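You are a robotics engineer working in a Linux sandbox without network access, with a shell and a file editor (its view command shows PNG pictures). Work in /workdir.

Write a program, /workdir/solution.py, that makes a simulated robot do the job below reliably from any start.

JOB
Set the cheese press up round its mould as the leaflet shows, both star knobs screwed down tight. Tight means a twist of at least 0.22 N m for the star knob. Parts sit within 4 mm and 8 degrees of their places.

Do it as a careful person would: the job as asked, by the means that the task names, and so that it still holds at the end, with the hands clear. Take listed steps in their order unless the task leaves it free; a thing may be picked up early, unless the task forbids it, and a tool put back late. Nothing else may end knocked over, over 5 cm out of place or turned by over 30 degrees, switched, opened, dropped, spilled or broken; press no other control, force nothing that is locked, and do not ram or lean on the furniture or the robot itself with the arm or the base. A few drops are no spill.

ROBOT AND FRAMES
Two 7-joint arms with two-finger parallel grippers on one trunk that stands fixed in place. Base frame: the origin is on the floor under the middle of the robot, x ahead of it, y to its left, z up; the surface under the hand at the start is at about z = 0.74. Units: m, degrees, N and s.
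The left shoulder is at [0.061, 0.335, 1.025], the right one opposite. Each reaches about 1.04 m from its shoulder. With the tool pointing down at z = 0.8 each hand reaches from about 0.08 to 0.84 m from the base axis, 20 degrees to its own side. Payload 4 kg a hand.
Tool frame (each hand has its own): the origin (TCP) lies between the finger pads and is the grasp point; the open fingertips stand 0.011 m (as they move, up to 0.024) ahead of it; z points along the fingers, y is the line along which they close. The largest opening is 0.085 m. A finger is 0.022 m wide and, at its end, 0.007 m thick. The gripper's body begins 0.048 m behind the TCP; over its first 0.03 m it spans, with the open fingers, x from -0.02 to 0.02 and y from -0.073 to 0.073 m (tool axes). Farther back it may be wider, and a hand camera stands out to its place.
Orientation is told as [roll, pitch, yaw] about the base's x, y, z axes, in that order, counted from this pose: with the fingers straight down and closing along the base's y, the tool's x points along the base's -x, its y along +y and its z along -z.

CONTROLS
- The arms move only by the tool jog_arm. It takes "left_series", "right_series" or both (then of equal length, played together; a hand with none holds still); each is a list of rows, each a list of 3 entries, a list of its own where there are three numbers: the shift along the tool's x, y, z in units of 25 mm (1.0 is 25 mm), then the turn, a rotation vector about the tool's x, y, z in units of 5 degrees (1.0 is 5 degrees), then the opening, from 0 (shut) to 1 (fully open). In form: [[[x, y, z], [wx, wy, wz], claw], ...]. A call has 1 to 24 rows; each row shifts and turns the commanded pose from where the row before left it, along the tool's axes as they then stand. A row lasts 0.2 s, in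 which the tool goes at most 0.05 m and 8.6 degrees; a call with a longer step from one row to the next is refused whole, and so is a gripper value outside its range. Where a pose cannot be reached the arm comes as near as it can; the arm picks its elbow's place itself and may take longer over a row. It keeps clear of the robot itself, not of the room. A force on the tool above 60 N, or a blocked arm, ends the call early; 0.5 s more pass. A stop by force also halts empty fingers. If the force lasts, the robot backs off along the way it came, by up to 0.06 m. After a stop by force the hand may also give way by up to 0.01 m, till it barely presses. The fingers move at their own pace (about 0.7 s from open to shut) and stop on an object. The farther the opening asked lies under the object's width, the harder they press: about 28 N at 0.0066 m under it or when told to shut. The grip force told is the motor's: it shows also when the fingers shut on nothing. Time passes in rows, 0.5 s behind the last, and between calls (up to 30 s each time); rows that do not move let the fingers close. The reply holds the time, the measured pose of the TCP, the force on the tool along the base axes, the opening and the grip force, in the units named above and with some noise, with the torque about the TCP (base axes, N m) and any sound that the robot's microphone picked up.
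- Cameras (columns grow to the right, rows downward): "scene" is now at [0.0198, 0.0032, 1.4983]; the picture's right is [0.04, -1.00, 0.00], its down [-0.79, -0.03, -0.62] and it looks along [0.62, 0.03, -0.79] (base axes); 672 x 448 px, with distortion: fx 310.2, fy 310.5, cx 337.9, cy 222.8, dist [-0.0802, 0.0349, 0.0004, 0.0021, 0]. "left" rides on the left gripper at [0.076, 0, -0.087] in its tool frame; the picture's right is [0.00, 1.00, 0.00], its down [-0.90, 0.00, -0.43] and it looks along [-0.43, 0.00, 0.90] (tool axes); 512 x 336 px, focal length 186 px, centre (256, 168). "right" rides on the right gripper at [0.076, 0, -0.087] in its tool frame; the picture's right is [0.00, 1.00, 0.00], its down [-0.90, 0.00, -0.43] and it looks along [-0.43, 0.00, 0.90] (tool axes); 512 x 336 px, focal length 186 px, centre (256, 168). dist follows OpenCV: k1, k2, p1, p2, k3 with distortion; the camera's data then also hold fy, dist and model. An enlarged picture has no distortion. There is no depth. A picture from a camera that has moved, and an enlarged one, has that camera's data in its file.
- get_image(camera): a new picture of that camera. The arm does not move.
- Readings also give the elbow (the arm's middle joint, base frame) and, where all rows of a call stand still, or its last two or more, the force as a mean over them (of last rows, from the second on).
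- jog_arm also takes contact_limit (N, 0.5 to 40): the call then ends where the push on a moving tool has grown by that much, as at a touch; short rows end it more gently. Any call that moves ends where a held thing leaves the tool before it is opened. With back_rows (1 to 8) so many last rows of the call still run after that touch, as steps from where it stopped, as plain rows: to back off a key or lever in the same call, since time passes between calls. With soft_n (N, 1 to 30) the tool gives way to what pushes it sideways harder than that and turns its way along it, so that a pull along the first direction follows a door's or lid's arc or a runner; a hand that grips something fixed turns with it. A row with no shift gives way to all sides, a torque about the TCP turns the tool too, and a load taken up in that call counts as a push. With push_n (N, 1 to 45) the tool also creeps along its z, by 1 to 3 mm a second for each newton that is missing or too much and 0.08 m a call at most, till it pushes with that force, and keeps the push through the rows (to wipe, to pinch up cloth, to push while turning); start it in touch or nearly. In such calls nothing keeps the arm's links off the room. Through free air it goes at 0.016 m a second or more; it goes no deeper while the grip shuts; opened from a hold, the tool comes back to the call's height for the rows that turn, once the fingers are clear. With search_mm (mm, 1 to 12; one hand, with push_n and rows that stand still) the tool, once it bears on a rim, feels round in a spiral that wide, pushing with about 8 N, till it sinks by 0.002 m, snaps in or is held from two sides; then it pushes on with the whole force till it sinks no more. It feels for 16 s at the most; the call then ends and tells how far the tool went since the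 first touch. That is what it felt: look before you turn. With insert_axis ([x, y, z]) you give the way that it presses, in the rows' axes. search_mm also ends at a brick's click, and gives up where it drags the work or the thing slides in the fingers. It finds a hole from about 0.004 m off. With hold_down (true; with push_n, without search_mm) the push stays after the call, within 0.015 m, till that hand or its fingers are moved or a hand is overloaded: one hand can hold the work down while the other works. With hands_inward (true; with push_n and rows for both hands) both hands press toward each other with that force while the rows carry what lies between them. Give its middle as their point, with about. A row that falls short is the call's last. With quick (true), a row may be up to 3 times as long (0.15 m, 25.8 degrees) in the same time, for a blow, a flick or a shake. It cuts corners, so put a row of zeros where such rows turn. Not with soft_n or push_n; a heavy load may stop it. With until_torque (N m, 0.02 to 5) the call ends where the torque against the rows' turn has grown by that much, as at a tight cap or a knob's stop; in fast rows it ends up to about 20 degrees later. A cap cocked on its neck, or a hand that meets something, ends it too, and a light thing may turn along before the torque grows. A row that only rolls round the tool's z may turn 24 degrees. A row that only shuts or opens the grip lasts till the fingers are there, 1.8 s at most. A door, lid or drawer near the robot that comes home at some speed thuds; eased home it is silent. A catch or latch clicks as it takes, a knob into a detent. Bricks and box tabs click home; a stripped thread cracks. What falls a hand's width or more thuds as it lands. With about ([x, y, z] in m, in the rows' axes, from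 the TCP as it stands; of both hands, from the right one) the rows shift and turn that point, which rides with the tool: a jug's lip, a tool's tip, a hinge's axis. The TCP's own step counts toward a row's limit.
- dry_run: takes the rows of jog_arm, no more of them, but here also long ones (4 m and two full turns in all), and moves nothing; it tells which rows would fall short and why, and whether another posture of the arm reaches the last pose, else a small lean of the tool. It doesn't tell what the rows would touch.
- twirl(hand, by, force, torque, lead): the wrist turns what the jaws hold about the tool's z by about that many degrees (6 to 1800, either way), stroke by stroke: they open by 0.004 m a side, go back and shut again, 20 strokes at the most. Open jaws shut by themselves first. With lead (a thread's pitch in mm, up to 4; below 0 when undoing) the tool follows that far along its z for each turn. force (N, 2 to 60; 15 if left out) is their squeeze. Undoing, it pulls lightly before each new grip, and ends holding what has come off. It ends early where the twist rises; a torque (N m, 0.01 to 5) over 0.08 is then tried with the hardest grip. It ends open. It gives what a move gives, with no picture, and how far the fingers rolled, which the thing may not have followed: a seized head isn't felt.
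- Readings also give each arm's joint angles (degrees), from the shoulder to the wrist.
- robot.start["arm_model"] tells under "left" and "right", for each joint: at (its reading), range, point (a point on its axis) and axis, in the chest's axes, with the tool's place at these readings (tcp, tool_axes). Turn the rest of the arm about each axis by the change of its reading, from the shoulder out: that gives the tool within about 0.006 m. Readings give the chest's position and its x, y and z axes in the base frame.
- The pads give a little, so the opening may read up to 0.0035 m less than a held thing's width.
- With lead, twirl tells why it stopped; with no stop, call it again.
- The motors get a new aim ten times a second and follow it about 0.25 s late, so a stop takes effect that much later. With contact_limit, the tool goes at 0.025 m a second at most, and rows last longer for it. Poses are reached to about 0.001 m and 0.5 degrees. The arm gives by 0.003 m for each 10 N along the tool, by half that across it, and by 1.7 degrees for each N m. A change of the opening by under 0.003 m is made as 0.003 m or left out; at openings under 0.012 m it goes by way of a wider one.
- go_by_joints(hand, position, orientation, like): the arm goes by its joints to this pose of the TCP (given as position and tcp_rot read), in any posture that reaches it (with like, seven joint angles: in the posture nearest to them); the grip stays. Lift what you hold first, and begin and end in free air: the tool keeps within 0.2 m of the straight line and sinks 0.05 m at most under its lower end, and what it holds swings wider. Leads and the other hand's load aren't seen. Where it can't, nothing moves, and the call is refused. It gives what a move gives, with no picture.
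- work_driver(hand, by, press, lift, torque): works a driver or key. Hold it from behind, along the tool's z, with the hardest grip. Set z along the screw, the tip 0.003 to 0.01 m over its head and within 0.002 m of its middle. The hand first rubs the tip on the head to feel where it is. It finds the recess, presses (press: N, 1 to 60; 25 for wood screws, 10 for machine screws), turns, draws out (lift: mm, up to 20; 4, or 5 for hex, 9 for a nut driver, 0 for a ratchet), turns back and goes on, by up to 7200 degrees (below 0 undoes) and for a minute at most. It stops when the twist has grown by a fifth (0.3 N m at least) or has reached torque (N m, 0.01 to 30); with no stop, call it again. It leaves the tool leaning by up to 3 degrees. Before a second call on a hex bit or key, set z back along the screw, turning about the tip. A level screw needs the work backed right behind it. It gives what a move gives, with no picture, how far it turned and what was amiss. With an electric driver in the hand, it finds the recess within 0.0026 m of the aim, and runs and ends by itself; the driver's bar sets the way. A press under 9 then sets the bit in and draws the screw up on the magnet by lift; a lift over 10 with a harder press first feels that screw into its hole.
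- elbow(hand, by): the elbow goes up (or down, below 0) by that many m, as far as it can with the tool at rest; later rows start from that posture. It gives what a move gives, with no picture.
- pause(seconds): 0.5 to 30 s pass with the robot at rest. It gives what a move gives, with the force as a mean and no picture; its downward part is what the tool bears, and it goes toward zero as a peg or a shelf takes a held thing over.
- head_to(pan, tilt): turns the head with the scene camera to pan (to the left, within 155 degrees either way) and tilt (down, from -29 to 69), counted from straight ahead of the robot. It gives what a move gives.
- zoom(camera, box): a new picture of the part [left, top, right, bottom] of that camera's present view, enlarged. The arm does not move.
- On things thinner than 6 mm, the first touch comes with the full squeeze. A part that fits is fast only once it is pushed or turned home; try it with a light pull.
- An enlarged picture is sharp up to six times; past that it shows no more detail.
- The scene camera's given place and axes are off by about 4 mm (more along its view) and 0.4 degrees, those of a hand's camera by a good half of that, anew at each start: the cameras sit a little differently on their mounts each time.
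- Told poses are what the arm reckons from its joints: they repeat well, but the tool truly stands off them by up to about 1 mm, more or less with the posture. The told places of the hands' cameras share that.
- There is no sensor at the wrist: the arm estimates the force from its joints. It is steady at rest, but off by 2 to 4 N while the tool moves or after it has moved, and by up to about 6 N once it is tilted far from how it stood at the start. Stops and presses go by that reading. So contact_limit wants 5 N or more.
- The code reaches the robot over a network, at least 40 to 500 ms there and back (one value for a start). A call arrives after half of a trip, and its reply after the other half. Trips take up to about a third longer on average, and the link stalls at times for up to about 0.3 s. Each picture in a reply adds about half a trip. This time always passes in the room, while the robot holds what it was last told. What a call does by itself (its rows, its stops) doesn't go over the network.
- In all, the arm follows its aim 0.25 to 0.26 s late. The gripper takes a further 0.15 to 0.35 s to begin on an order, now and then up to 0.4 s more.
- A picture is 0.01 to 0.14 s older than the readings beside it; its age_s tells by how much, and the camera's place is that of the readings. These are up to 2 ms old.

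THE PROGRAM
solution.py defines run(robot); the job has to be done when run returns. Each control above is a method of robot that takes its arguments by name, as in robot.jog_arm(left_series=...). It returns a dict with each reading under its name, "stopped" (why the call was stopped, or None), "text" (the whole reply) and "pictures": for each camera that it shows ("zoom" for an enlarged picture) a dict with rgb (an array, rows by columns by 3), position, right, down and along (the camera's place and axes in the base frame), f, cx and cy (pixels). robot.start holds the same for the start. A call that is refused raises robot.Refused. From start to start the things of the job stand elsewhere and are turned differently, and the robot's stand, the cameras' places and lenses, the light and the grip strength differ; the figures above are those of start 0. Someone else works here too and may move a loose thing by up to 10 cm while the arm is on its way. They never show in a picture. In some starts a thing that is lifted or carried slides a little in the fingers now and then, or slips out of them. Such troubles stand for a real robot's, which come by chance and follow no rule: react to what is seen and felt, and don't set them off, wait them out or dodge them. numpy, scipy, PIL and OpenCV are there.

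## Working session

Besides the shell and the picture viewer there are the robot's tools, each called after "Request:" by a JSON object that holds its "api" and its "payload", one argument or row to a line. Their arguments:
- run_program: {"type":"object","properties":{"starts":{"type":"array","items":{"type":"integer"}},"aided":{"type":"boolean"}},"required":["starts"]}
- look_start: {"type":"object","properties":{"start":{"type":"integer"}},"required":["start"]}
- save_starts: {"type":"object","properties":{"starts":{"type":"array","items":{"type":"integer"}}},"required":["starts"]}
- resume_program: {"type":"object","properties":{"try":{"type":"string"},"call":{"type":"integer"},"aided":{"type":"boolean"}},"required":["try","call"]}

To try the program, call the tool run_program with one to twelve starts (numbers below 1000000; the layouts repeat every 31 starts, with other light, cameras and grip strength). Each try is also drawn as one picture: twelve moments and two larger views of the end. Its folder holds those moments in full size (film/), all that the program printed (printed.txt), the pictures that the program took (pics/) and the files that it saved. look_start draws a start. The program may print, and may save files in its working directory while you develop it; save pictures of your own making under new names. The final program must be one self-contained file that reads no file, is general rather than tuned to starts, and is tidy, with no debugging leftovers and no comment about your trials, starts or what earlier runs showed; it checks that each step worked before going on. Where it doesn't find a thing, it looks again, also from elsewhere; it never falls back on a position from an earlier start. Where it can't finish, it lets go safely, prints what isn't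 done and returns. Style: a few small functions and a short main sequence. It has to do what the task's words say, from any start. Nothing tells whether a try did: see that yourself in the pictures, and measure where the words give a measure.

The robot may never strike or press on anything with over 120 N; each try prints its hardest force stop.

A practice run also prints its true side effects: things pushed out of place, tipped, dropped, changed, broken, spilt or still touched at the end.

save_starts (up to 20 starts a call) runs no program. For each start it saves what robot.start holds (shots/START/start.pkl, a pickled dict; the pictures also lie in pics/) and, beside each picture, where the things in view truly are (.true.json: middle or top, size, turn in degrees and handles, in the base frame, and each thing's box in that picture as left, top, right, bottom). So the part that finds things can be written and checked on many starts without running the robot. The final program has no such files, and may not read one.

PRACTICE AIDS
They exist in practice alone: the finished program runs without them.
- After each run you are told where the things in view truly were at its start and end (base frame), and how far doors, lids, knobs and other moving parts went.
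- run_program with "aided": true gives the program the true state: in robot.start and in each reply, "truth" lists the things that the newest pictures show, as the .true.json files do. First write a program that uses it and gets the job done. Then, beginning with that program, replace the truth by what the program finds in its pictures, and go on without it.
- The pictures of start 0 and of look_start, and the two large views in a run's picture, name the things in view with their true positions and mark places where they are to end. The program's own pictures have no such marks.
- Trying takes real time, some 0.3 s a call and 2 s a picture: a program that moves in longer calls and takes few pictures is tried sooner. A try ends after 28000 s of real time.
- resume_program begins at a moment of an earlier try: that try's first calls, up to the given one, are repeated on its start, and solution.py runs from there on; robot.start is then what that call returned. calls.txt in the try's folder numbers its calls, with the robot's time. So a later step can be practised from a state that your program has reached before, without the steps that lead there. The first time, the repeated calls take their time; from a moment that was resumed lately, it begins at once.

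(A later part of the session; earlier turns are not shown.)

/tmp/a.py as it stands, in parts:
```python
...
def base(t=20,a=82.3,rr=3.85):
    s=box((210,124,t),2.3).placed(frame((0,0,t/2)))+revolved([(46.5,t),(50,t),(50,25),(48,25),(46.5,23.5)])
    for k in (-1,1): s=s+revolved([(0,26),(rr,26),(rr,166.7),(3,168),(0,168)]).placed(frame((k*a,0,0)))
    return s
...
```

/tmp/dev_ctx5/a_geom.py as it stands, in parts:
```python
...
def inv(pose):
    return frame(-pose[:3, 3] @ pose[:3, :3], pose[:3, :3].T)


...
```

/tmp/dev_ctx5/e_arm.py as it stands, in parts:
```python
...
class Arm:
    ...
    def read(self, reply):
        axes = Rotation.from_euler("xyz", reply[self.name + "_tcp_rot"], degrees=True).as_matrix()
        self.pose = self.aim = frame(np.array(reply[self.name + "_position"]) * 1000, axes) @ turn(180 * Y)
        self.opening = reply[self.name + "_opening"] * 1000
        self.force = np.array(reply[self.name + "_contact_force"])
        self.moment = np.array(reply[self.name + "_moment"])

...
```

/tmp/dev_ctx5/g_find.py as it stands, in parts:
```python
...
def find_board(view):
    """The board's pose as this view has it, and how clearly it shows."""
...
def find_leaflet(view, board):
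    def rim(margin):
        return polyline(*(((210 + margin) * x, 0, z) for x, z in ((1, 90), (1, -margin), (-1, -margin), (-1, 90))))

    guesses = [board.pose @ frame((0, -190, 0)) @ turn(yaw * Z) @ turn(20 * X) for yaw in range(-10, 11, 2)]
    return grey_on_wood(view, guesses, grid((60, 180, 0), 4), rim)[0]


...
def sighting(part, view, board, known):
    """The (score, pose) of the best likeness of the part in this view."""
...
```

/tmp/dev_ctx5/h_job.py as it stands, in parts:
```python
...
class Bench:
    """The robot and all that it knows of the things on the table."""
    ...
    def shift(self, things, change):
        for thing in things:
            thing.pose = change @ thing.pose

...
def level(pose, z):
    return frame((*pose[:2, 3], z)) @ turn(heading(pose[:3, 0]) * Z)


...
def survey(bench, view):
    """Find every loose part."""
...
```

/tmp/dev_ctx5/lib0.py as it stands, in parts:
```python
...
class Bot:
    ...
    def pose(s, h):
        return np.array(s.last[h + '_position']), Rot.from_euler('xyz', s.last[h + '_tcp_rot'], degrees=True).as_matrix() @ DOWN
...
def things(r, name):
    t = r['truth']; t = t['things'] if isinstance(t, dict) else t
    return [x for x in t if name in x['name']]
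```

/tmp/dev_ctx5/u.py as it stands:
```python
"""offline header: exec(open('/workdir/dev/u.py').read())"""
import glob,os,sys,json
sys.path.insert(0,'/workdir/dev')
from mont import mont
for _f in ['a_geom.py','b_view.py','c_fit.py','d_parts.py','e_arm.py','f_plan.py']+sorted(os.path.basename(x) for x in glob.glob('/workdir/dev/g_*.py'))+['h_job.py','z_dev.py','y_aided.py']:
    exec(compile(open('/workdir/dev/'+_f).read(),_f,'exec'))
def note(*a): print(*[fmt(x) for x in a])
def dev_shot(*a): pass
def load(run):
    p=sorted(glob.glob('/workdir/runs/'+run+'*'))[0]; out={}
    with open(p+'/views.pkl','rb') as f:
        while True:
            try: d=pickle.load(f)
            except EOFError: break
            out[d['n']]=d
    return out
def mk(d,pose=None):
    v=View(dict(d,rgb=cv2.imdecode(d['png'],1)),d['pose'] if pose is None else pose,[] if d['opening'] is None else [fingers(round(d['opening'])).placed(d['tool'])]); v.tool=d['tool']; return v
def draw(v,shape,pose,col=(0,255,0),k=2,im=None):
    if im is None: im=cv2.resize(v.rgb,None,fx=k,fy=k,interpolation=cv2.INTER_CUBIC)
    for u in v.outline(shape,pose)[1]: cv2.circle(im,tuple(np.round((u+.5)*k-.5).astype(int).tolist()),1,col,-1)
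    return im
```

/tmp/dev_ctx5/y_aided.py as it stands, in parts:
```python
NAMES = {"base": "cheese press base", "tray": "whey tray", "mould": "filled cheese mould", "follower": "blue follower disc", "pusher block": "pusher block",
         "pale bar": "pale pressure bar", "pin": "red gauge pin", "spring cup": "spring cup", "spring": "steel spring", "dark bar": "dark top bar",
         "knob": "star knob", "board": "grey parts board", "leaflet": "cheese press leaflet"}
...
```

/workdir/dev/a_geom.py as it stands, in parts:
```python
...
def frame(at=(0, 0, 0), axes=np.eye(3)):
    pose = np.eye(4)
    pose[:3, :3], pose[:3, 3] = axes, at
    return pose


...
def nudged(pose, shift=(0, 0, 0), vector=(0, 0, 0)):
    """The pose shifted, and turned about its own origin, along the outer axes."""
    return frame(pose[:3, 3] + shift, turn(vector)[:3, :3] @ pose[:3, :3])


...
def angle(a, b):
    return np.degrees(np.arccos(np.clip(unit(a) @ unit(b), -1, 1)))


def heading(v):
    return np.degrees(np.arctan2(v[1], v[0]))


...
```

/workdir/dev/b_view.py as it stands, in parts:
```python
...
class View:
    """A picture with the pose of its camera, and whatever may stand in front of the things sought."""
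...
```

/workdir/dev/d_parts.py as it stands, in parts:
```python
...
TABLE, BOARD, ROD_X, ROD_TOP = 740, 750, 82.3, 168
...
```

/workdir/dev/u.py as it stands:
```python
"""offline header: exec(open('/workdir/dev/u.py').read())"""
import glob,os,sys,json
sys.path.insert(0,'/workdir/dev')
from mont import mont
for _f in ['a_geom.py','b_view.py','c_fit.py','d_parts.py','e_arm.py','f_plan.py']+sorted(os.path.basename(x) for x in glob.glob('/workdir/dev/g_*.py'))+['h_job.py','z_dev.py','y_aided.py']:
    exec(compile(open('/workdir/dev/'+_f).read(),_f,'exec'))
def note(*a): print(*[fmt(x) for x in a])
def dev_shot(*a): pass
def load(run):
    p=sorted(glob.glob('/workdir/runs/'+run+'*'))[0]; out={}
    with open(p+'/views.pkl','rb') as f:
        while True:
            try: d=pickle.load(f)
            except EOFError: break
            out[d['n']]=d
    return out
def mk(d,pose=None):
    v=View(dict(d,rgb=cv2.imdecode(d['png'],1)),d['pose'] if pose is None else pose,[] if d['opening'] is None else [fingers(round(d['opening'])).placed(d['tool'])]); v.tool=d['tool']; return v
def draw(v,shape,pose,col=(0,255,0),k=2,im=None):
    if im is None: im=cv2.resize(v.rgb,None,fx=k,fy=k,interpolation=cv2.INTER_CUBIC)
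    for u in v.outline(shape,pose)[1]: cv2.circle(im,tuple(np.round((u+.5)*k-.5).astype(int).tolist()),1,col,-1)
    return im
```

```bash
cd /workdir; cat dev/h_job.py
```

```text
# ---------------------------------------------------------------- the bench

@dataclass
class Step:
    """The part goes at x along the host, z above the base's underside, through a mouth at that height."""
    part: Part
    host: Part
    x: float
    z: float
    mouth: float

    def seat(self, base):
        x, y, _ = apply(self.host.pose, self.x * X)
        return frame((x, y, base.pose[2, 3] + self.z)) @ turn(heading(base.pose[:3, 0]) * Z)


class Bench:
    """The robot and all that it knows of the things on the table."""

    def __init__(self, robot):
        self.robot = robot
        self.arms = [Arm(robot, "left", 1), Arm(robot, "right", -1)]
        self.board, self.leaflet, self.base = make_board(), make_leaflet(), make_base()
        base, tray, mould, follower = self.base, make_tray(), make_mould(), make_follower()
        pale, rods = make_bar("pale bar", 14, 4.37), (ROD_X, -ROD_X)
        self.steps = [Step(tray, base, 0, 20, 25),
                      Step(mould, tray, 0, 24.8, 28.5),
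                      Step(follower, mould, 0, 54.3, 74.8),
                      Step(make_pusher(), follower, 0, 62.5, 86.3),
                      Step(pale, base, 0, 96.5, ROD_TOP),
                      *(Step(make_cup(), base, x, 110.5, ROD_TOP) for x in rods),
                      *(Step(make_spring(), base, x, 114.5, ROD_TOP) for x in rods),
                      Step(make_pin(), pale, 0, 100.5, 110.5),
                      Step(make_bar("dark bar", 12, 5), base, 0, 144.5, ROD_TOP),
                      *(Step(make_knob(), base, x, KNOB_SEAT + PITCH * TURNS, ROD_TOP) for x in rods)]
        self.things = [self.board, self.leaflet, base, *(step.part for step in self.steps)]
        self.seated, self.working, self.head_fix = [], None, np.eye(4)

    def others(self, *skipped):
        return [thing for thing in self.things if thing.pose is not None and thing not in skipped]

    def use(self, arm):
        """Send the arm that worked last out of the way, unless it is this one."""
        if self.working not in (arm, None):
            travel(self.working, parked(self.working), self.others(self.working.load))
        self.working = arm
        self.arms.sort(key=lambda other: other is not arm)

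    def shift(self, things, change):
        for thing in things:
            thing.pose = change @ thing.pose

    def shift_base(self, pose):
        self.shift([self.base, *self.seated], pose @ inv(self.base.pose))

    def look(self, arm, part, point=None, radius=None):
        """A close view of the part, or of a point in its axes."""
        point = part.middle if point is None else apply(part.pose, point)
        return arm.look(point, radius or part.radius * .8 + 16).past(self.others(part, self.board), part)


def parked(arm):
    return hand_pose((300, 600 * arm.side, 1050), (0, 0, 0), -60 * arm.side)


def level(pose, z):
    return frame((*pose[:2, 3], z)) @ turn(heading(pose[:3, 0]) * Z)


# ---------------------------------------------------------------- looking

def overview(bench):
    """What the head sees, with both arms out of its way."""
    bench.use(None)
    view = mosaic(bench.robot, "scene", bench.robot.start["pictures"]["scene"], 1100, -.32)
    view.pose = bench.head_fix @ view.pose
    return view


def side_view(bench, arm):
    """What this hand sees from high over its end of the board."""
    bench.use(arm)
    over = apply(bench.board.pose, (330 * arm.side, 40, 330))
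    travel(arm, within_reach(arm, hand_pose(over, (0, 0, 0), 90 * arm.side)), bench.others())
    view = mosaic(bench.robot, arm.name, arm.lens, 550, -.66)
    view.pose = arm.pose @ arm.mount
    return view


def survey(bench, view):
    """Find every loose part."""
    known = [bench.leaflet, *bench.seated]
    for name in TONES:
        parts, poses = [part for part in bench.things if part.name == name and part not in bench.seated], []
        for part in parts:
            score, part.pose = sighting(part, view, bench.board, known)
            note("  survey", name, score, None if part.pose is None else (part.middle, angle(part.pose[:3, 2], Z)))  #DEV
            if part.pose is not None:
                known.append(part)
                poses.append(part.pose)
        for part, pose in zip_longest(parts, sorted(poses, key=lambda pose: -pose[1, 3])):
            part.pose = pose
    dev_shot("survey", [view], [(thing.shape, thing.pose) for thing in bench.others()], 1)  #DEV


def look_from_the_sides(bench, part):
    known = [bench.leaflet, *bench.seated]
    views = [side_view(bench, arm) for arm in list(bench.arms)]
    score, part.pose = max((sighting(part, view, bench.board, known) for view in views), key=lambda option: option[0])
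    note("  sides", part.name, score, None if part.pose is None else part.middle)  #DEV
    dev_shot("sides", views, [] if part.pose is None else [(part.shape, part.pose)], 1)  #DEV


def bedded(pose):
    """The pose set exactly flat on the table, the board or the board's rests, if it nearly is."""
    for z in (TABLE, BOARD, BOARD + 8):
        if abs(pose[2, 3] - z) < 2.5 and angle(pose[:3, 2], Z) < 2.5:
            return level(pose, z)
    return pose


def inspect(bench, part):
    """Measure a part from close by, from two sides."""
    if part.pose is None:
        raise Trouble(f"the {part.name} is not to be seen")
    arm = min(bench.arms, key=lambda arm: np.linalg.norm(part.middle - arm.shoulder) - 60 * (arm is bench.working))
    bench.use(arm)
    views = []
    for pose in viewpoints(arm, part, bench.others(part), 2, 75):
        travel(arm, pose, bench.others())
        views.append(bench.look(arm, part, radius=part.radius * .8 + 22))
    if not views:
        raise Trouble(f"the {part.name} is out of reach")
    fits = [locate(part.shape, attitudes(part, part.pose, [tilt]), views, grid((15, 12, 9), 1.5), stiff(10, 8), 1.5, 3)
            for tilt in part.tilts]
    note("  tilts", [(round(float(angle(p[:3, 2], Z))), round(float(s), 2)) for p, s in fits])  #DEV
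    pose = max(fits, key=lambda fit: fit[1])[0]
    spins = {"knob": range(0, 60, 12), "spring": range(0, 360, 30)}.get(part.name, [0])
    pose, score = locate(part.shape, [pose @ turn(spin * Z) for spin in spins], views, grid((2, 2, 3), .7), stiff(10, (10, 10, 5)), .8)
    note("inspect", part.name, score, len(views), pose[:3, 3], angle(pose[:3, 2], Z), apply(pose, part.height / 2 * Z) - part.middle)  #DEV
    dev_shot("see " + part.name, views, [(part.shape, pose)])  #DEV
    if score < .28:
        raise Trouble(f"the {part.name} is not where it was seen")
    return bedded(pose)


def unfold(arm):
    """Bring the arm into its working posture, and make sure of its camera."""
    calibrated = arm.calibrate()
    arm.move(raised(arm.aim, max(1080 - arm.aim[2, 3], 0)))
    arm.call("go_by_joints", hand=arm.name, position=[.3, .6 * arm.side, 1.05], orientation=[0, 0, 90 * arm.side],
             like=[-40, 35, -35, 95, 20, 60, 90])
    calibrated or arm.calibrate()


def find_all(bench, attempt):
    """Find the board, level the head's view by it, and find what is on it."""
    bench.robot.head_to(pan=(0, 6, -6)[attempt % 3], tilt=50 - 4 * (attempt // 3))
    bench.head_fix = np.eye(4)
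    view = overview(bench)
    seen, contrast = find_board(view)
    if contrast < .15:
        raise Trouble("the parts board is not to be seen")
    bench.board.pose = level(seen, TABLE)
    bench.head_fix = bench.board.pose @ inv(seen)
    view.pose = bench.head_fix @ view.pose
    bench.leaflet.pose = find_leaflet(view, bench.board)
    note("board", contrast, bench.board.pose[:3, 3], heading(bench.board.pose[:3, 0]), bench.leaflet.pose[:3, 3])  #DEV
    bench.base.pose = level(sighting(bench.base, view, bench.board, [bench.leaflet])[1], BOARD)
    survey(bench, view)
    bench.base.pose = level(inspect(bench, bench.base), BOARD)


def find_base(bench, view):
    """Measure the base anew, looking for it in the view if it is not where it was."""
    try:
        pose = inspect(bench, bench.base)
    except Trouble:
        bench.shift_base(level(sighting(bench.base, view, bench.board, [bench.leaflet])[1], BOARD))
        pose = inspect(bench, bench.base)
    bench.shift_base(level(pose, BOARD))


# ---------------------------------------------------------------- carrying

def take(bench, arm, part, tool):
    bench.use(arm)
    arm.width = opened(part)
    travel(arm, backed_off(tool, 35), bench.others())
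    view = bench.look(arm, part)
    pose, score = locate(part.shape, [part.pose], [view], grid((3, 3, 0), .7), stiff(1, .5))
    note("check", part.name, score, difference(pose, part.pose))  #DEV
    dev_shot("check " + part.name, [view], [(part.shape, pose)])  #DEV
    if score < .2:
        raise Trouble(f"the {part.name} is no longer there")
    if not arm.move(tool, step=5, contact_limit=8):
        raise Trouble(f"the fingers met something beside the {part.name}")
    arm.grip(part.width - 8)
    note("grip", part.name, arm.opening, arm.force, difference(arm.pose, tool))  #DEV
    if not max(part.width - 4, 1.2) < arm.opening < part.width + 5:
        raise Trouble(f"the fingers missed the {part.name}")
    arm.load, arm.hold, arm.source = part, inv(tool) @ part.pose, tool
    rise_clear(arm, bench.others(part))


def measure_load(arm):
    """Find how the part sits between the fingers."""
    part, pinch = arm.load, frame((fingertip(arm.load.width) - 7) * Z)
    part.pose = arm.pose @ arm.hold
    spots = [(part.middle, part.radius + 9)]
    if part.spin == 180:
        spots = [(apply(part.pose, (x, 0, 10)), 32) for x in (0, 80 * np.sign(arm.hold[0, 0]))]
    views = [arm.look(*spot) for spot in spots]
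    tool = views[0].tool
    shape, axes = part.shape.placed(inv(pinch) @ arm.hold), tool[:3, :3]
    droops, play, spreads = ((0,), 0, ((1, .1, .5), (.7, 2, .7))) if part.name != "tray" else ((-2, 0, 2, 4), 2, (3, 3))
    fits = []
    for swings, reach in ((0, -3, 3), (4, play, 6)), ((0, -4, 4, -8, 8, -13, 13), (10, play, 12)):
        guesses = [tool @ pinch @ turn((x, y, 0)) for x, y in product(droops, swings)]
        fits.append(locate(shape, guesses, views, grid(reach, .7, axes), stiff(*spreads, axes), .8, 8))
        if fits[-1][1] > .48:
            break
    pose, score = max(fits, key=lambda fit: fit[1])
    note("held", part.name, score, len(fits), difference(inv(tool @ pinch) @ pose, np.eye(4)), arm.opening)  #DEV
    dev_shot("held " + part.name, views, [(shape, pose)])  #DEV
    if score < .25:
        raise Trouble(f"the {part.name} has shifted in the fingers")
    arm.hold = inv(tool) @ pose @ inv(pinch) @ arm.hold
    part.pose = tool @ arm.hold


def measure_host(bench, arm, step):
    """Find the place that the held part is to go to."""
    host, is_base = step.host, step.host is bench.base
    spots = [((0, 0, 20), 110) if is_base else ((0, 0, min(host.height, 20)), max(1.3 * step.part.radius, 36))]
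    if step.mouth == ROD_TOP:
        near = ROD_X * np.sign(apply(inv(host.pose) @ arm.pose, 76 * X)[0])
        spots.append(((step.x or near, 0, ROD_TOP - 10), 26))
    views = [bench.look(arm, host, *spot) for spot in spots]
    pose, score = locate(host.shape, [host.pose], views, grid((7, 7, 0), .6), stiff((5, 5, .02), (.01, .01, 1 if is_base else .01)))
    note("host", host.name, score, difference(pose, host.pose), apply(inv(bench.base.pose), pose[:3, 3]))  #DEV
    dev_shot("host " + host.name, views, [(host.shape, pose)])  #DEV
    if score < .25:
        raise Trouble(f"the {host.name} is not where it was")
    if is_base:
        bench.shift_base(pose)
    host.pose = pose


def aimed(arm, tool, seat):
    """The tool pose near this one that puts the load exactly on the seat."""
    held = tool @ arm.hold
    tool = turn(unit(np.cross(held[:3, 2], seat[:3, 2])) * angle(held[:3, 2], seat[:3, 2])) @ tool
    if arm.load.spin == 180:
        tool = turn(((heading(seat[:3, 0]) - heading((tool @ arm.hold)[:3, 0]) + 90) % 180 - 90) * Z) @ tool
    return nudged(tool, seat[:3, 3] - (tool @ arm.hold)[:3, 3])


def lower(arm, goal, mouth):
    """Lower the load through a mouth that lies so far above the goal; gives the height where it was stopped."""
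    arm.move(raised(goal, mouth + 20), raised(goal, mouth + 4), step=12)
    note("above", difference(arm.pose, raised(goal, mouth + 4)))  #DEV
    heights = [mouth + 3]
    while heights[-1] > 0:
        heights.append(heights[-1] - (1 if heights[-1] > mouth - 6 else 1.3 if heights[-1] < 12 else 4))
    f0 = arm.force  #DEV
    arm.follow([raised(goal, height) for height in heights], contact_limit=6)
    note("lowered", difference(arm.pose, goal), f0, arm.force, arm.moment)  #DEV
    return arm.pose[2, 3] - goal[2, 3]


def feel_in(arm, goal):
    """Feel round for the opening that the load stands on; gives the height that is left."""
    arm.follow([arm.aim] * 2, push_n=6, search_mm=4, insert_axis=(-arm.pose[2, :3]).tolist())
    note("felt", difference(arm.pose, goal), arm.force, arm.moment)  #DEV
    return arm.pose[2, 3] - goal[2, 3]


def put(bench, arm, step, tool):
    part, mouth = step.part, step.mouth - step.z
    hover = raised(tool, mouth + 28)
    if step.mouth == ROD_TOP:
        hover = nudged(hover, -35 * X if part.spin == 180 else -15 * unit(tool[:3, 0] * (1, 1, 0)))
    for attempt in range(3):
        travel(arm, hover, bench.others(part))
        measure_load(arm)
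        measure_host(bench, arm, step)
        goal = aimed(arm, tool, step.seat(bench.base))
        if lower(arm, goal, mouth) < 2.5 or attempt and feel_in(arm, goal) < 2.5:
            return
        rise_clear(arm, bench.others(part))
    raise Trouble(f"the {part.name} does not go in")


def let_go(arm, part):
    arm.load = None
    arm.grip(opened(part))
    clear = backed_off(arm.aim, 25)
    arm.follow(arm.route([arm.aim, clear], 6) + arm.route([clear, raised(clear, 25)], 13) + [raised(clear, 25)] * 2)


def put_back(bench, arm):
    """Set the load down where it was taken from."""
    part = arm.load
    rise_clear(arm, bench.others(part))
    travel(arm, raised(arm.source, 35), bench.others(part))
    arm.move(arm.source, step=3, contact_limit=6)
    part.pose = arm.pose @ arm.hold
    let_go(arm, part)


def measure_placed(bench, arm, part):
    """The part's pose as the hand above it sees it."""
    view = bench.look(arm, part)
    pose, score = locate(part.shape, [part.pose], [view], grid((4, 4, 7 if part.name.startswith("spring") else 2), .8), stiff(2, 2))
    note("placed", part.name, score, difference(pose, part.pose), apply(inv(bench.base.pose), pose[:3, 3]), angle(pose[:3, 2], Z))  #DEV
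    dev_shot("placed " + part.name, [view], [(part.shape, pose)])  #DEV
    return pose if score > .25 else None


def in_place(bench, step, pose):
    """The pale bar tips down under the first cup or spring, so these may sit low."""
    offset = pose[:3, 3] - step.seat(bench.base)[:3, 3]
    return np.linalg.norm(offset[:2]) < 3.5 and -9 < offset[2] < 2.5 and angle(pose[:3, 2], Z) < 7


def fit_part(bench, step):
    """One attempt to bring the part to its place."""
    part = step.part
    pose = part.pose = inspect(bench, part)
    if not in_place(bench, step, pose):
        rise = step.mouth - step.z + 30
        arm, part.pose, taking, putting = plan_carry(bench.arms, part, step.seat(bench.base), rise, bench.others(part))
        take(bench, arm, part, taking)
        put(bench, arm, step, putting)
        part.pose = arm.pose @ arm.hold
        let_go(arm, part)
        pose = measure_placed(bench, arm, part)
        if pose is None or not in_place(bench, step, pose):
            pose = inspect(bench, part)
        if not in_place(bench, step, pose):
            raise Trouble(f"the {part.name} does not sit right")
    z = bench.base.pose[2, 3] + step.z
    part.pose = level(pose, min(z, pose[2, 3] + 1) if part.name == "knob" else z)
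    bench.seated.append(part)


def free_hand(bench):
    """Let go of whatever the working hand holds, and draw it clear."""
    arm = bench.working
    if arm and arm.load:
        put_back(bench, arm)
    elif arm:
        arm.grip(max(arm.opening, arm.width) + 8)
        rise_clear(arm, bench.others())


def find_again(bench, step, attempt):
    """After a trouble, work out where the part may be now."""
    part, arm, seat = step.part, bench.working, step.seat(bench.base)
    carried = arm and arm.load
    over_seat = arm and not carried and np.linalg.norm((arm.pose - seat)[:2, 3]) < 50
    free_hand(bench)
    if over_seat and attempt % 2:
        part.pose = seat
        return
    view = overview(bench)
    survey(bench, view)
    if carried:
        find_base(bench, view)
    if part.pose is None or attempt in (3, 5):
        look_from_the_sides(bench, part)


def persist(action, failure):
    """Call the action with the number of the attempt until it gets through."""
    for attempt in range(7):
        try:
            return action(attempt)
        except Trouble as trouble:
            print(f"Trying again: {trouble}.")
            note("TROUBLE", trouble)  #DEV
    raise Trouble(failure)


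def assemble(bench, step):
    def action(attempt):
        if attempt:
            find_again(bench, step, attempt)
        fit_part(bench, step)

    persist(action, f"the {step.part.name} could not be put in its place")


# ---------------------------------------------------------------- screwing down

def screwed(pose, pivot, by):
    return raised(swung(pose, pivot, by), -PITCH * by / 360)


class Screwing:
    """A hand at a knob, which it turns stroke by stroke. The angle is the hand's, within the arc open to it."""

    def __init__(self, bench, knob):
        self.bench, self.knob, self.angle = bench, knob, 0
        self.arm, first, self.arc = plan_strokes(bench.arms, knob, self.above(KNOB_SEAT), bench.others(knob))
        self.first = nudged(first, -knob.pose[:3, 3])
        bench.use(self.arm)
        self.arm.width = opened(knob)
        travel(self.arm, backed_off(self.pose(0), 30), bench.others())
        self.follow_base()
        self.follow_knob(0)
        if not self.arm.move(backed_off(self.pose(0), 25), self.pose(0), step=5, contact_limit=8):
            raise Trouble("the fingers met something beside the knob")

    def above(self, height):
        return self.knob.pose[2, 3] - self.bench.base.pose[2, 3] - height

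    def pose(self, angle):
        return nudged(turn(-angle * Z) @ self.first, self.knob.pose[:3, 3])

    def follow_base(self):
        """Find the base anew; gives the angle by which it has turned along."""
        bench, base = self.bench, self.bench.base
        views = [bench.look(self.arm, base, (0, 0, 20), 110)]
        guesses = [swung(base.pose, self.knob.middle, by) for by in range(-3, 19, 3)]
        pose, score = locate(base.shape, guesses, views, grid((6, 6, 0), 1), stiff((5, 5, .02), (.01, .01, 1)), tries=3)
        note("  base", score, difference(pose, base.pose))  #DEV
        dev_shot("base", views, [(base.shape, pose)])  #DEV
        if score < .2:
            raise Trouble("the base is not where it was")
        turned = -difference(pose, base.pose)[5]
        bench.shift_base(pose)
        return turned

    def follow_knob(self, expected):
        """Find the knob anew; gives the angle, near the one expected, by which it has gone on along its rod."""
        knob, pivot = self.knob, self.knob.middle
        views = [self.bench.look(self.arm, knob)]
        guesses = [screwed(knob.pose, pivot, expected + by) for by in range(-30, 30, 10)]
        pose, score = locate(knob.shape, guesses, views, grid((3, 3, 2), .8), stiff(2, (.05, .05, 10)), tries=3)
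        went = expected + (30 - expected - difference(pose, knob.pose)[5]) % 60 - 30
        counted = screwed(knob.pose, pivot, went)
        note("  knob", score, went, difference(pose, counted)[:3], counted[2, 3] - BOARD)  #DEV
        dev_shot("knob", views, [(knob.shape, pose)])  #DEV
        if score < .3:
            raise Trouble("the knob is not where it was")
        knob.pose = level(pose, np.clip(counted[2, 3], pose[2, 3] - 1.5, pose[2, 3] + 1.5))
        return went

    def stroke(self, by, step):
        """Grip, turn and let go; gives how far the hand, the knob and the base went, and whether the twist ended it."""
        arm, knob = self.arm, self.knob
        start = self.angle if self.angle + by <= self.arc else 0
        arm.follow([self.pose(a) for a in spaced(self.angle, start, 8)] + [self.pose(start)])
        arm.grip(0)
        if not -4 < arm.opening - knob.width < 4:
            raise Trouble("the fingers missed the knob")
        by, gripped = min(by, self.arc), self.pose(start)
        stopped = not arm.follow([screwed(gripped, knob.middle, a) for a in spaced(0, by, step)[1:]], until_torque=.55)
        turned = by / 2 - difference(arm.pose, swung(gripped, knob.middle, by / 2))[5]
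        note("turned", turned, stopped, difference(arm.pose, screwed(gripped, knob.middle, turned))[:3], arm.force, arm.moment[2], arm.opening)  #DEV
        self.angle = start + turned
        arm.grip(opened(knob))
        dragged = self.follow_base()
        went = self.follow_knob(turned - dragged)
        dev_truth(self.bench, arm)  #DEV
        return turned, went, dragged, stopped

    def run_down(self, height):
        """Turn the knob briskly down to that height over the base's underside, or until it resists."""
        for _ in range(90):
            left = self.above(height) / PITCH * 360
            if left < 20:
                return
            turned, went, dragged, stopped = self.stroke(left, 8)
            if abs(turned - went) > 22 or dragged > 4:
                return
        raise Trouble("the knob does not run down")

    def tighten(self):
        """Turn on in short strokes until the knob stands fast against the fingers' whole twist; gives how far it went."""
        total = resisted = 0
        while resisted < 55:
            turned, went, dragged, stopped = self.stroke(20, 2.5)
            total += went
            resisted = 55 if dragged > 4 and went < turned - 4 else 0 if went > 6 else resisted + (30 if stopped else turned)
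            if total > 900:
                raise Trouble("the knob does not tighten")
        return total


def screw_down(bench, attempt):
    """The knobs get tight only against each other, so the first waits on the bar for the second."""
    if attempt:
        free_hand(bench)
        find_base(bench, overview(bench))
        for step in bench.steps[-2:]:
            bench.seated = [part for part in bench.seated if part is not step.part]
            assemble(bench, step)
    first, second = (step.part for step in bench.steps[-2:])
    hand = Screwing(bench, first)
    hand.run_down(KNOB_SEAT - .2)
    let_go(hand.arm, first)
    for visit, knob in enumerate([second, first] * 3):
        hand = Screwing(bench, knob)
        hand.run_down(KNOB_SEAT)
        went = hand.tighten()
        let_go(hand.arm, knob)
        note("TIGHT", visit, went)  #DEV
        if visit and went < 15:
            return
    raise Trouble("the knobs do not stay tight")
```

```bash
cd /workdir; ls runs | tail -30; ls runs/027_start62
```

```text
016_start9
017_start10
018_start41
019_start41
020_start41
021_start34
021_start36
021_start41
022_start41
023_start41
024_start41
025_start41
026_start31
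026_start32
026_start33
026_start34
026_start36
026_start42
027_start62
027_start63
027_start64
027_start65
027_start66
027_start67
027_start68
027_start69
027_start70
027_start71
027_start72
027_start73
calls.txt
film
film.png
log.txt
pics
printed.txt
solution.py
truth.pkl
v001_survey.jpg
v002_sides.jpg
v003_sides.jpg
v004_sides.jpg
v005_sides.jpg
views.pkl
```

View /workdir/start0/pics/000_scene.png

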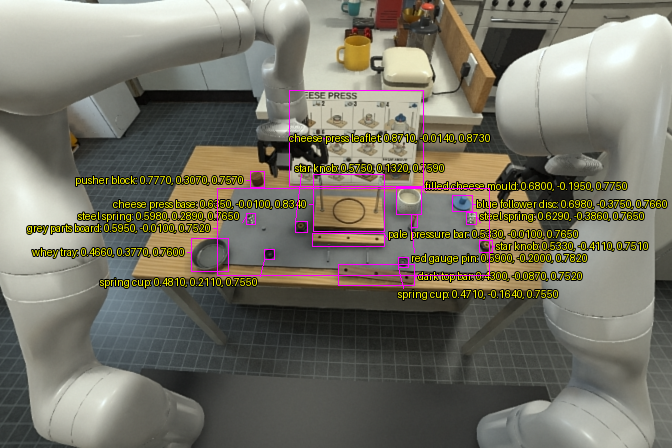

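```bash
cd /workdir; cat dev/x6.py; python3 -c "
import pickle
T=pickle.load(open('runs/027_start62/truth.pkl','rb'))
print(type(T), len(T))
for t in (T if isinstance(T,list) else T.values()): print(str(t)[:260])
"; ls /tmp/*.py | head -50
```

```text
def run(robot):
    bench = Bench(robot)
    for arm in bench.arms:
        unfold(arm)
    robot.head_to(pan=0, tilt=50)
    view = overview(bench)
    T = robot.get_image(camera="scene")["truth"]
    T = list(T) + [t for t in robot.start["truth"] if not any(u["name"] == t["name"] and np.allclose(u["centre"], t["centre"], atol=.005) for u in T)]
    pickle.dump(T, open("truth.pkl", "wb"))
    dev_shot("survey", [view], [], 1)
    truth_survey(bench, T)
    for arm in list(bench.arms):
        bench.use(arm)
        for along in (330, 90):
            over = apply(bench.board.pose, (along * arm.side, 40, 330))
            travel(arm, within_reach(arm, hand_pose(over, (0, 0, 0), 90 * arm.side)), bench.others())
            view = mosaic(bench.robot, arm.name, arm.lens, 550, -.66)
            view.pose = arm.pose @ arm.mount
            dev_shot("sides", [view], [], 1)
<class 'list'> 15
{'name': 'cheese press base', 'centre': [0.635, -0.01, 0.834], 'size': [0.21, 0.124, 0.168], 'yaw': -90.0, 'tilt': 0, 'foot_top_z': [0.75, 0.918]}
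{'name': 'whey tray', 'centre': [0.466, 0.377, 0.76], 'size': [0.104, 0.104, 0.02], 'yaw': -50.0, 'tilt': 0, 'foot_top_z': [0.75, 0.77]}
{'name': 'filled cheese mould', 'centre': [0.68, -0.195, 0.775], 'size': [0.07, 0.07, 0.05], 'yaw': -90.0, 'tilt': 0, 'foot_top_z': [0.75, 0.8]}
{'name': 'blue follower disc', 'centre': [0.698, -0.375, 0.766], 'size': [0.062, 0.062, 0.032], 'yaw': -165.0, 'tilt': 0, 'foot_top_z': [0.75, 0.782]}
{'name': 'pusher block', 'centre': [0.777, 0.307, 0.757], 'size': [0.04, 0.04, 0.034], 'yaw': -40.0, 'tilt': 0, 'foot_top_z': [0.74, 0.774]}
{'name': 'pale pressure bar', 'centre': [0.533, -0.01, 0.765], 'size': [0.204, 0.028, 0.014], 'yaw': -90.0, 'tilt': 0, 'foot_top_z': [0.758, 0.772]}
{'name': 'red gauge pin', 'centre': [0.59, -0.2, 0.782], 'size': [0.008, 0.008, 0.064], 'yaw': -90.0, 'tilt': 0, 'foot_top_z': [0.75, 0.814]}
{'name': 'spring cup', 'centre': [0.481, 0.211, 0.755], 'size': [0.028, 0.028, 0.01], 'yaw': -147.0, 'tilt': 0, 'foot_top_z': [0.75, 0.76]}
{'name': 'steel spring', 'centre': [0.598, 0.289, 0.765], 'size': [0.022, 0.022, 0.03], 'yaw': 6.0, 'tilt': 0, 'foot_top_z': [0.75, 0.78]}
{'name': 'spring cup', 'centre': [0.471, -0.164, 0.755], 'size': [0.028, 0.028, 0.01], 'yaw': 101.0, 'tilt': 0, 'foot_top_z': [0.75, 0.76]}
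{'name': 'steel spring', 'centre': [0.629, -0.386, 0.765], 'size': [0.022, 0.022, 0.03], 'yaw': -93.0, 'tilt': 0, 'foot_top_z': [0.75, 0.78]}
{'name': 'dark top bar', 'centre': [0.43, -0.087, 0.752], 'size': [0.204, 0.028, 0.012], 'yaw': -95.0, 'tilt': 16, 'foot_top_z': [0.74, 0.764]}
{'name': 'star knob', 'centre': [0.575, 0.132, 0.759], 'size': [0.034, 0.032, 0.019], 'yaw': 117.0, 'tilt': 0, 'foot_top_z': [0.75, 0.769]}
{'name': 'star knob', 'centre': [0.533, -0.411, 0.751], 'size': [0.034, 0.032, 0.019], 'yaw': 110.0, 'tilt': 13, 'foot_top_z': [0.737, 0.765]}
{'name': 'grey parts board', 'centre': [0.595, -0.01, 0.752], 'size': [0.78, 0.3, 0.024], 'yaw': -90.0, 'tilt': 0, 'foot_top_z': [0.74, 0.764]}
/tmp/a.py
/tmp/m.py
/tmp/o.py
/tmp/o2.py
/tmp/o3.py
/tmp/plan.py
/tmp/t1.py
/tmp/t2.py
/tmp/t3.py
/tmp/t4.py
/tmp/t5.py
/tmp/t6.py
```

```bash
cd /workdir; cat /tmp/t3.py; cat > /tmp/sv.py <<'EOF'
exec(open('/workdir/dev/u.py').read())
from multiprocessing import Pool
class FakeRobot:
    Refused=Exception
    start=pickle.load(open(sorted(glob.glob('/workdir/shots/0/start.pkl'))[0],'rb'))
def head(run):
    D=load(run); d=D[min(D)]
    v=View(dict(d,rgb=cv2.imdecode(d['png'],1)),d['pose'],faint=.45)
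    return v,[View(dict(D[k],rgb=cv2.imdecode(D[k]['png'],1)),D[k]['pose'],faint=.45) for k in sorted(D)[1:] if D[k]['tag']=='sides']
def one(run):
    t0=time.process_time()
    v,sides=head(run)
    T=pickle.load(open(glob.glob('/workdir/runs/'+run+'*')[0]+'/truth.pkl','rb'))
    b=Bench(FakeRobot())
    seen,c=find_board(v); b.board.pose=level(seen,TABLE); v.pose=b.board.pose@inv(seen)@v.pose
    b.leaflet.pose=find_leaflet(v,b.board)
    b.base.pose=level(sighting(b.base,v,b.board,[b.leaflet])[1],BOARD)
    tb=next(t for t in T if 'base' in t['name']); off=np.r_[np.array(tb['centre'][:2])*1000-b.base.pose[:2,3],0]
    v.pose=nudged(v.pose,off); b.shift([b.board,b.leaflet,b.base],frame(off))
    globals()['note']=lambda *a:None
    b.seated=[]
    survey(b,v)
    out=[f"{run} off {off[:2].round(1)} t {time.process_time()-t0:.0f}"]
    for p in b.things[3:]:
        ts=[t for t in T if t['name']==NAMES[p.name]]
        if p.pose is None: out.append(f"   {p.name} NONE"); continue
        t=min(ts,key=lambda t:np.linalg.norm(np.array(t['centre'])*1000-p.middle))
        e=p.middle-np.array(t['centre'])*1000; dy=(heading(p.pose[:3,0])-t['yaw']+90)%180-90 if p.spin==180 else 0
        tl=angle(p.pose[:3,2],Z)
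        if np.linalg.norm(e)>7 or abs(dy)>2.5 or abs(min(tl,180-tl)-min(t['tilt'],180-t['tilt']))>20: out.append(f"   {p.name} err {e.round(0)} dyaw {dy:.0f} tilt {tl:.0f}/{t['tilt']} at {t['centre']}")
    return "\n".join(out)
if __name__=='__main__':
    runs=sys.argv[1:] or [f'027_start{i}' for i in range(62,74)]
    with Pool(2) as p:
        for r in p.imap(one,runs): print(r,flush=True)
EOF
OMP_NUM_THREADS=1 timeout 570 python3 /tmp/sv.py
```

```text
exec(open('/workdir/dev/s.py').read())
from multiprocessing import Pool
cv2.setNumThreads(1)
LEVEL=1
def one(s):
    np.set_printoptions(precision=1,suppress=True); out=[]; P=lambda *a: out.append(' '.join(fmt(x) for x in a))
    d,v=sload(s); t0=time.process_time()
    board,leaf=make_board(),make_leaflet()
    board.pose,sc=find_board(v)
    if LEVEL:
        seen=refine(board.shape,board.pose,[v],stiff(3,.3),(5,4,3,2,2,1.5))
        board.pose=frame((*seen[:2,3],TABLE))@turn(heading(seen[:3,0])*Z)
        v.pose=board.pose@inv(seen)@v.pose
    leaf.pose,s2=find_leaflet(v,board)
    tb=[t for t in d['truth'] if t['name']=='grey parts board'][0]
    off=board.pose[:2,3]-np.array(tb['centre'][:2])*1000
    P('==',s,sc,s2,off,heading(board.pose[:3,0]),tb['yaw'],'leaf',apply(inv(board.pose),leaf.pose[:3,3]),heading(leaf.pose[:3,0]),time.process_time()-t0)
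    col=tones(v,board); known=[leaf]
    parts=[make_base(),make_tray(),make_mould(),make_follower(),make_pusher(),make_bar('pale bar',14,4.37),make_bar('dark bar',12,5),make_pin()]+[m() for m in (make_cup,make_spring,make_knob) for _ in range(2)]
    parts.sort(key=lambda p:list(TONES).index(p.name))
    im=draw(v,board.shape,board.pose,k=1); draw(v,leaf.shape,leaf.pose,k=1,im=im)
    E=[]
    for p in parts:
        t0=time.process_time()
        F=sightings(p,v,col,board,known)
        if not F: P('  NONE',p.name); continue
        p.pose=F[0][1]
        known.append(p)
        draw(v,p.shape,p.pose,k=1,im=im)
        C=np.array([t['centre'] for t in d['truth'] if t['name']==NAMES[p.name]])*1000
        def err(pose):
            e=apply(pose,p.height/2*Z)-C-np.r_[off,0]; return e[np.linalg.norm(e,axis=1).argmin()]
        e=err(p.pose); wrong=[f for f in F[1:] if np.linalg.norm(err(f[1]))>25]; E.append(e)
        margin=F[0][0]-wrong[0][0] if wrong else 9.
        if np.linalg.norm(e)>8 or margin<.15 or angle(p.pose[:3,2],Z)>45 or os.environ.get('ALL'):
            P('  BAD' if np.linalg.norm(e)>20 else '     ',f'{p.name:12s}',e,'tilt',angle(p.pose[:3,2],Z),F[0][2:],'| false',wrong[0][2:] if wrong else '','margin',margin,'t',time.process_time()-t0)
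    P('   median abs err',np.median(np.abs(E),0),'cpu',time.process_time())
    cv2.imwrite(f'/tmp/sv{s}.png',im[:,:,::-1])
    return '\n'.join(out)
if __name__=='__main__':
    with Pool(2,maxtasksperchild=1) as pool:
        for o in pool.map(one,[int(a) for a in sys.argv[1:]] or SS,1): print(o)
027_start62 off [ 1.1 -4.7] t 25
   knob err [-8.  4.  8.] dyaw 0 tilt 14/13 at [0.533, -0.411, 0.751]
027_start63 off [1.9 2.6] t 24
   pusher block err [-7. -1.  7.] dyaw 0 tilt 2/0 at [0.715, 0.217, 0.757]
   pale bar err [ 3. -0. -7.] dyaw -2 tilt 3/0 at [0.478, -0.043, 0.765]
027_start64 off [-1.7 -6.8] t 23
   pale bar err [ 3. -0. -6.] dyaw -1 tilt 2/0 at [0.517, -0.028, 0.765]
027_start65 off [-4.5 -0.2] t 23
   mould err [-5.  2.  6.] dyaw 0 tilt 0/0 at [0.722, -0.245, 0.765]
   spring err [ 3.  6. -2.] dyaw 0 tilt 27/0 at [0.475, 0.396, 0.765]
027_start66 off [-5.8  1.7] t 24
   pale bar err [13.  0. -8.] dyaw -7 tilt 1/0 at [0.577, 0.054, 0.765]
027_start67 off [-6.  -1.8] t 23
   tray err [-9. -1.  1.] dyaw 0 tilt 2/0 at [0.77, 0.255, 0.76]
   knob err [-10.   4.   8.] dyaw 0 tilt 10/12 at [0.688, -0.331, 0.751]
027_start68 off [-2.7 -9.5] t 24
027_start69 off [-5.6  0.5] t 23
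027_start70 off [-5.1 -2.8] t 25
027_start71 off [-6.2 -2.9] t 25
   mould err [-6.  2.  9.] dyaw 0 tilt 3/0 at [0.78, -0.24, 0.765]
   dark bar err [ 1. -1. -5.] dyaw -2 tilt 2/27 at [0.427, -0.04, 0.752]
   knob err [-5.  3.  7.] dyaw 0 tilt 12/13 at [0.624, -0.354, 0.751]
027_start72 off [ 1.4 -2.9] t 27
027_start73 off [-3.5 -2.5] t 27
   spring cup err [-7. -4.  6.] dyaw 0 tilt 35/30 at [0.537, 0.285, 0.751]
   pin err [ 8. -2. -0.] dyaw 0 tilt 3/0 at [0.69, -0.1, 0.782]
```

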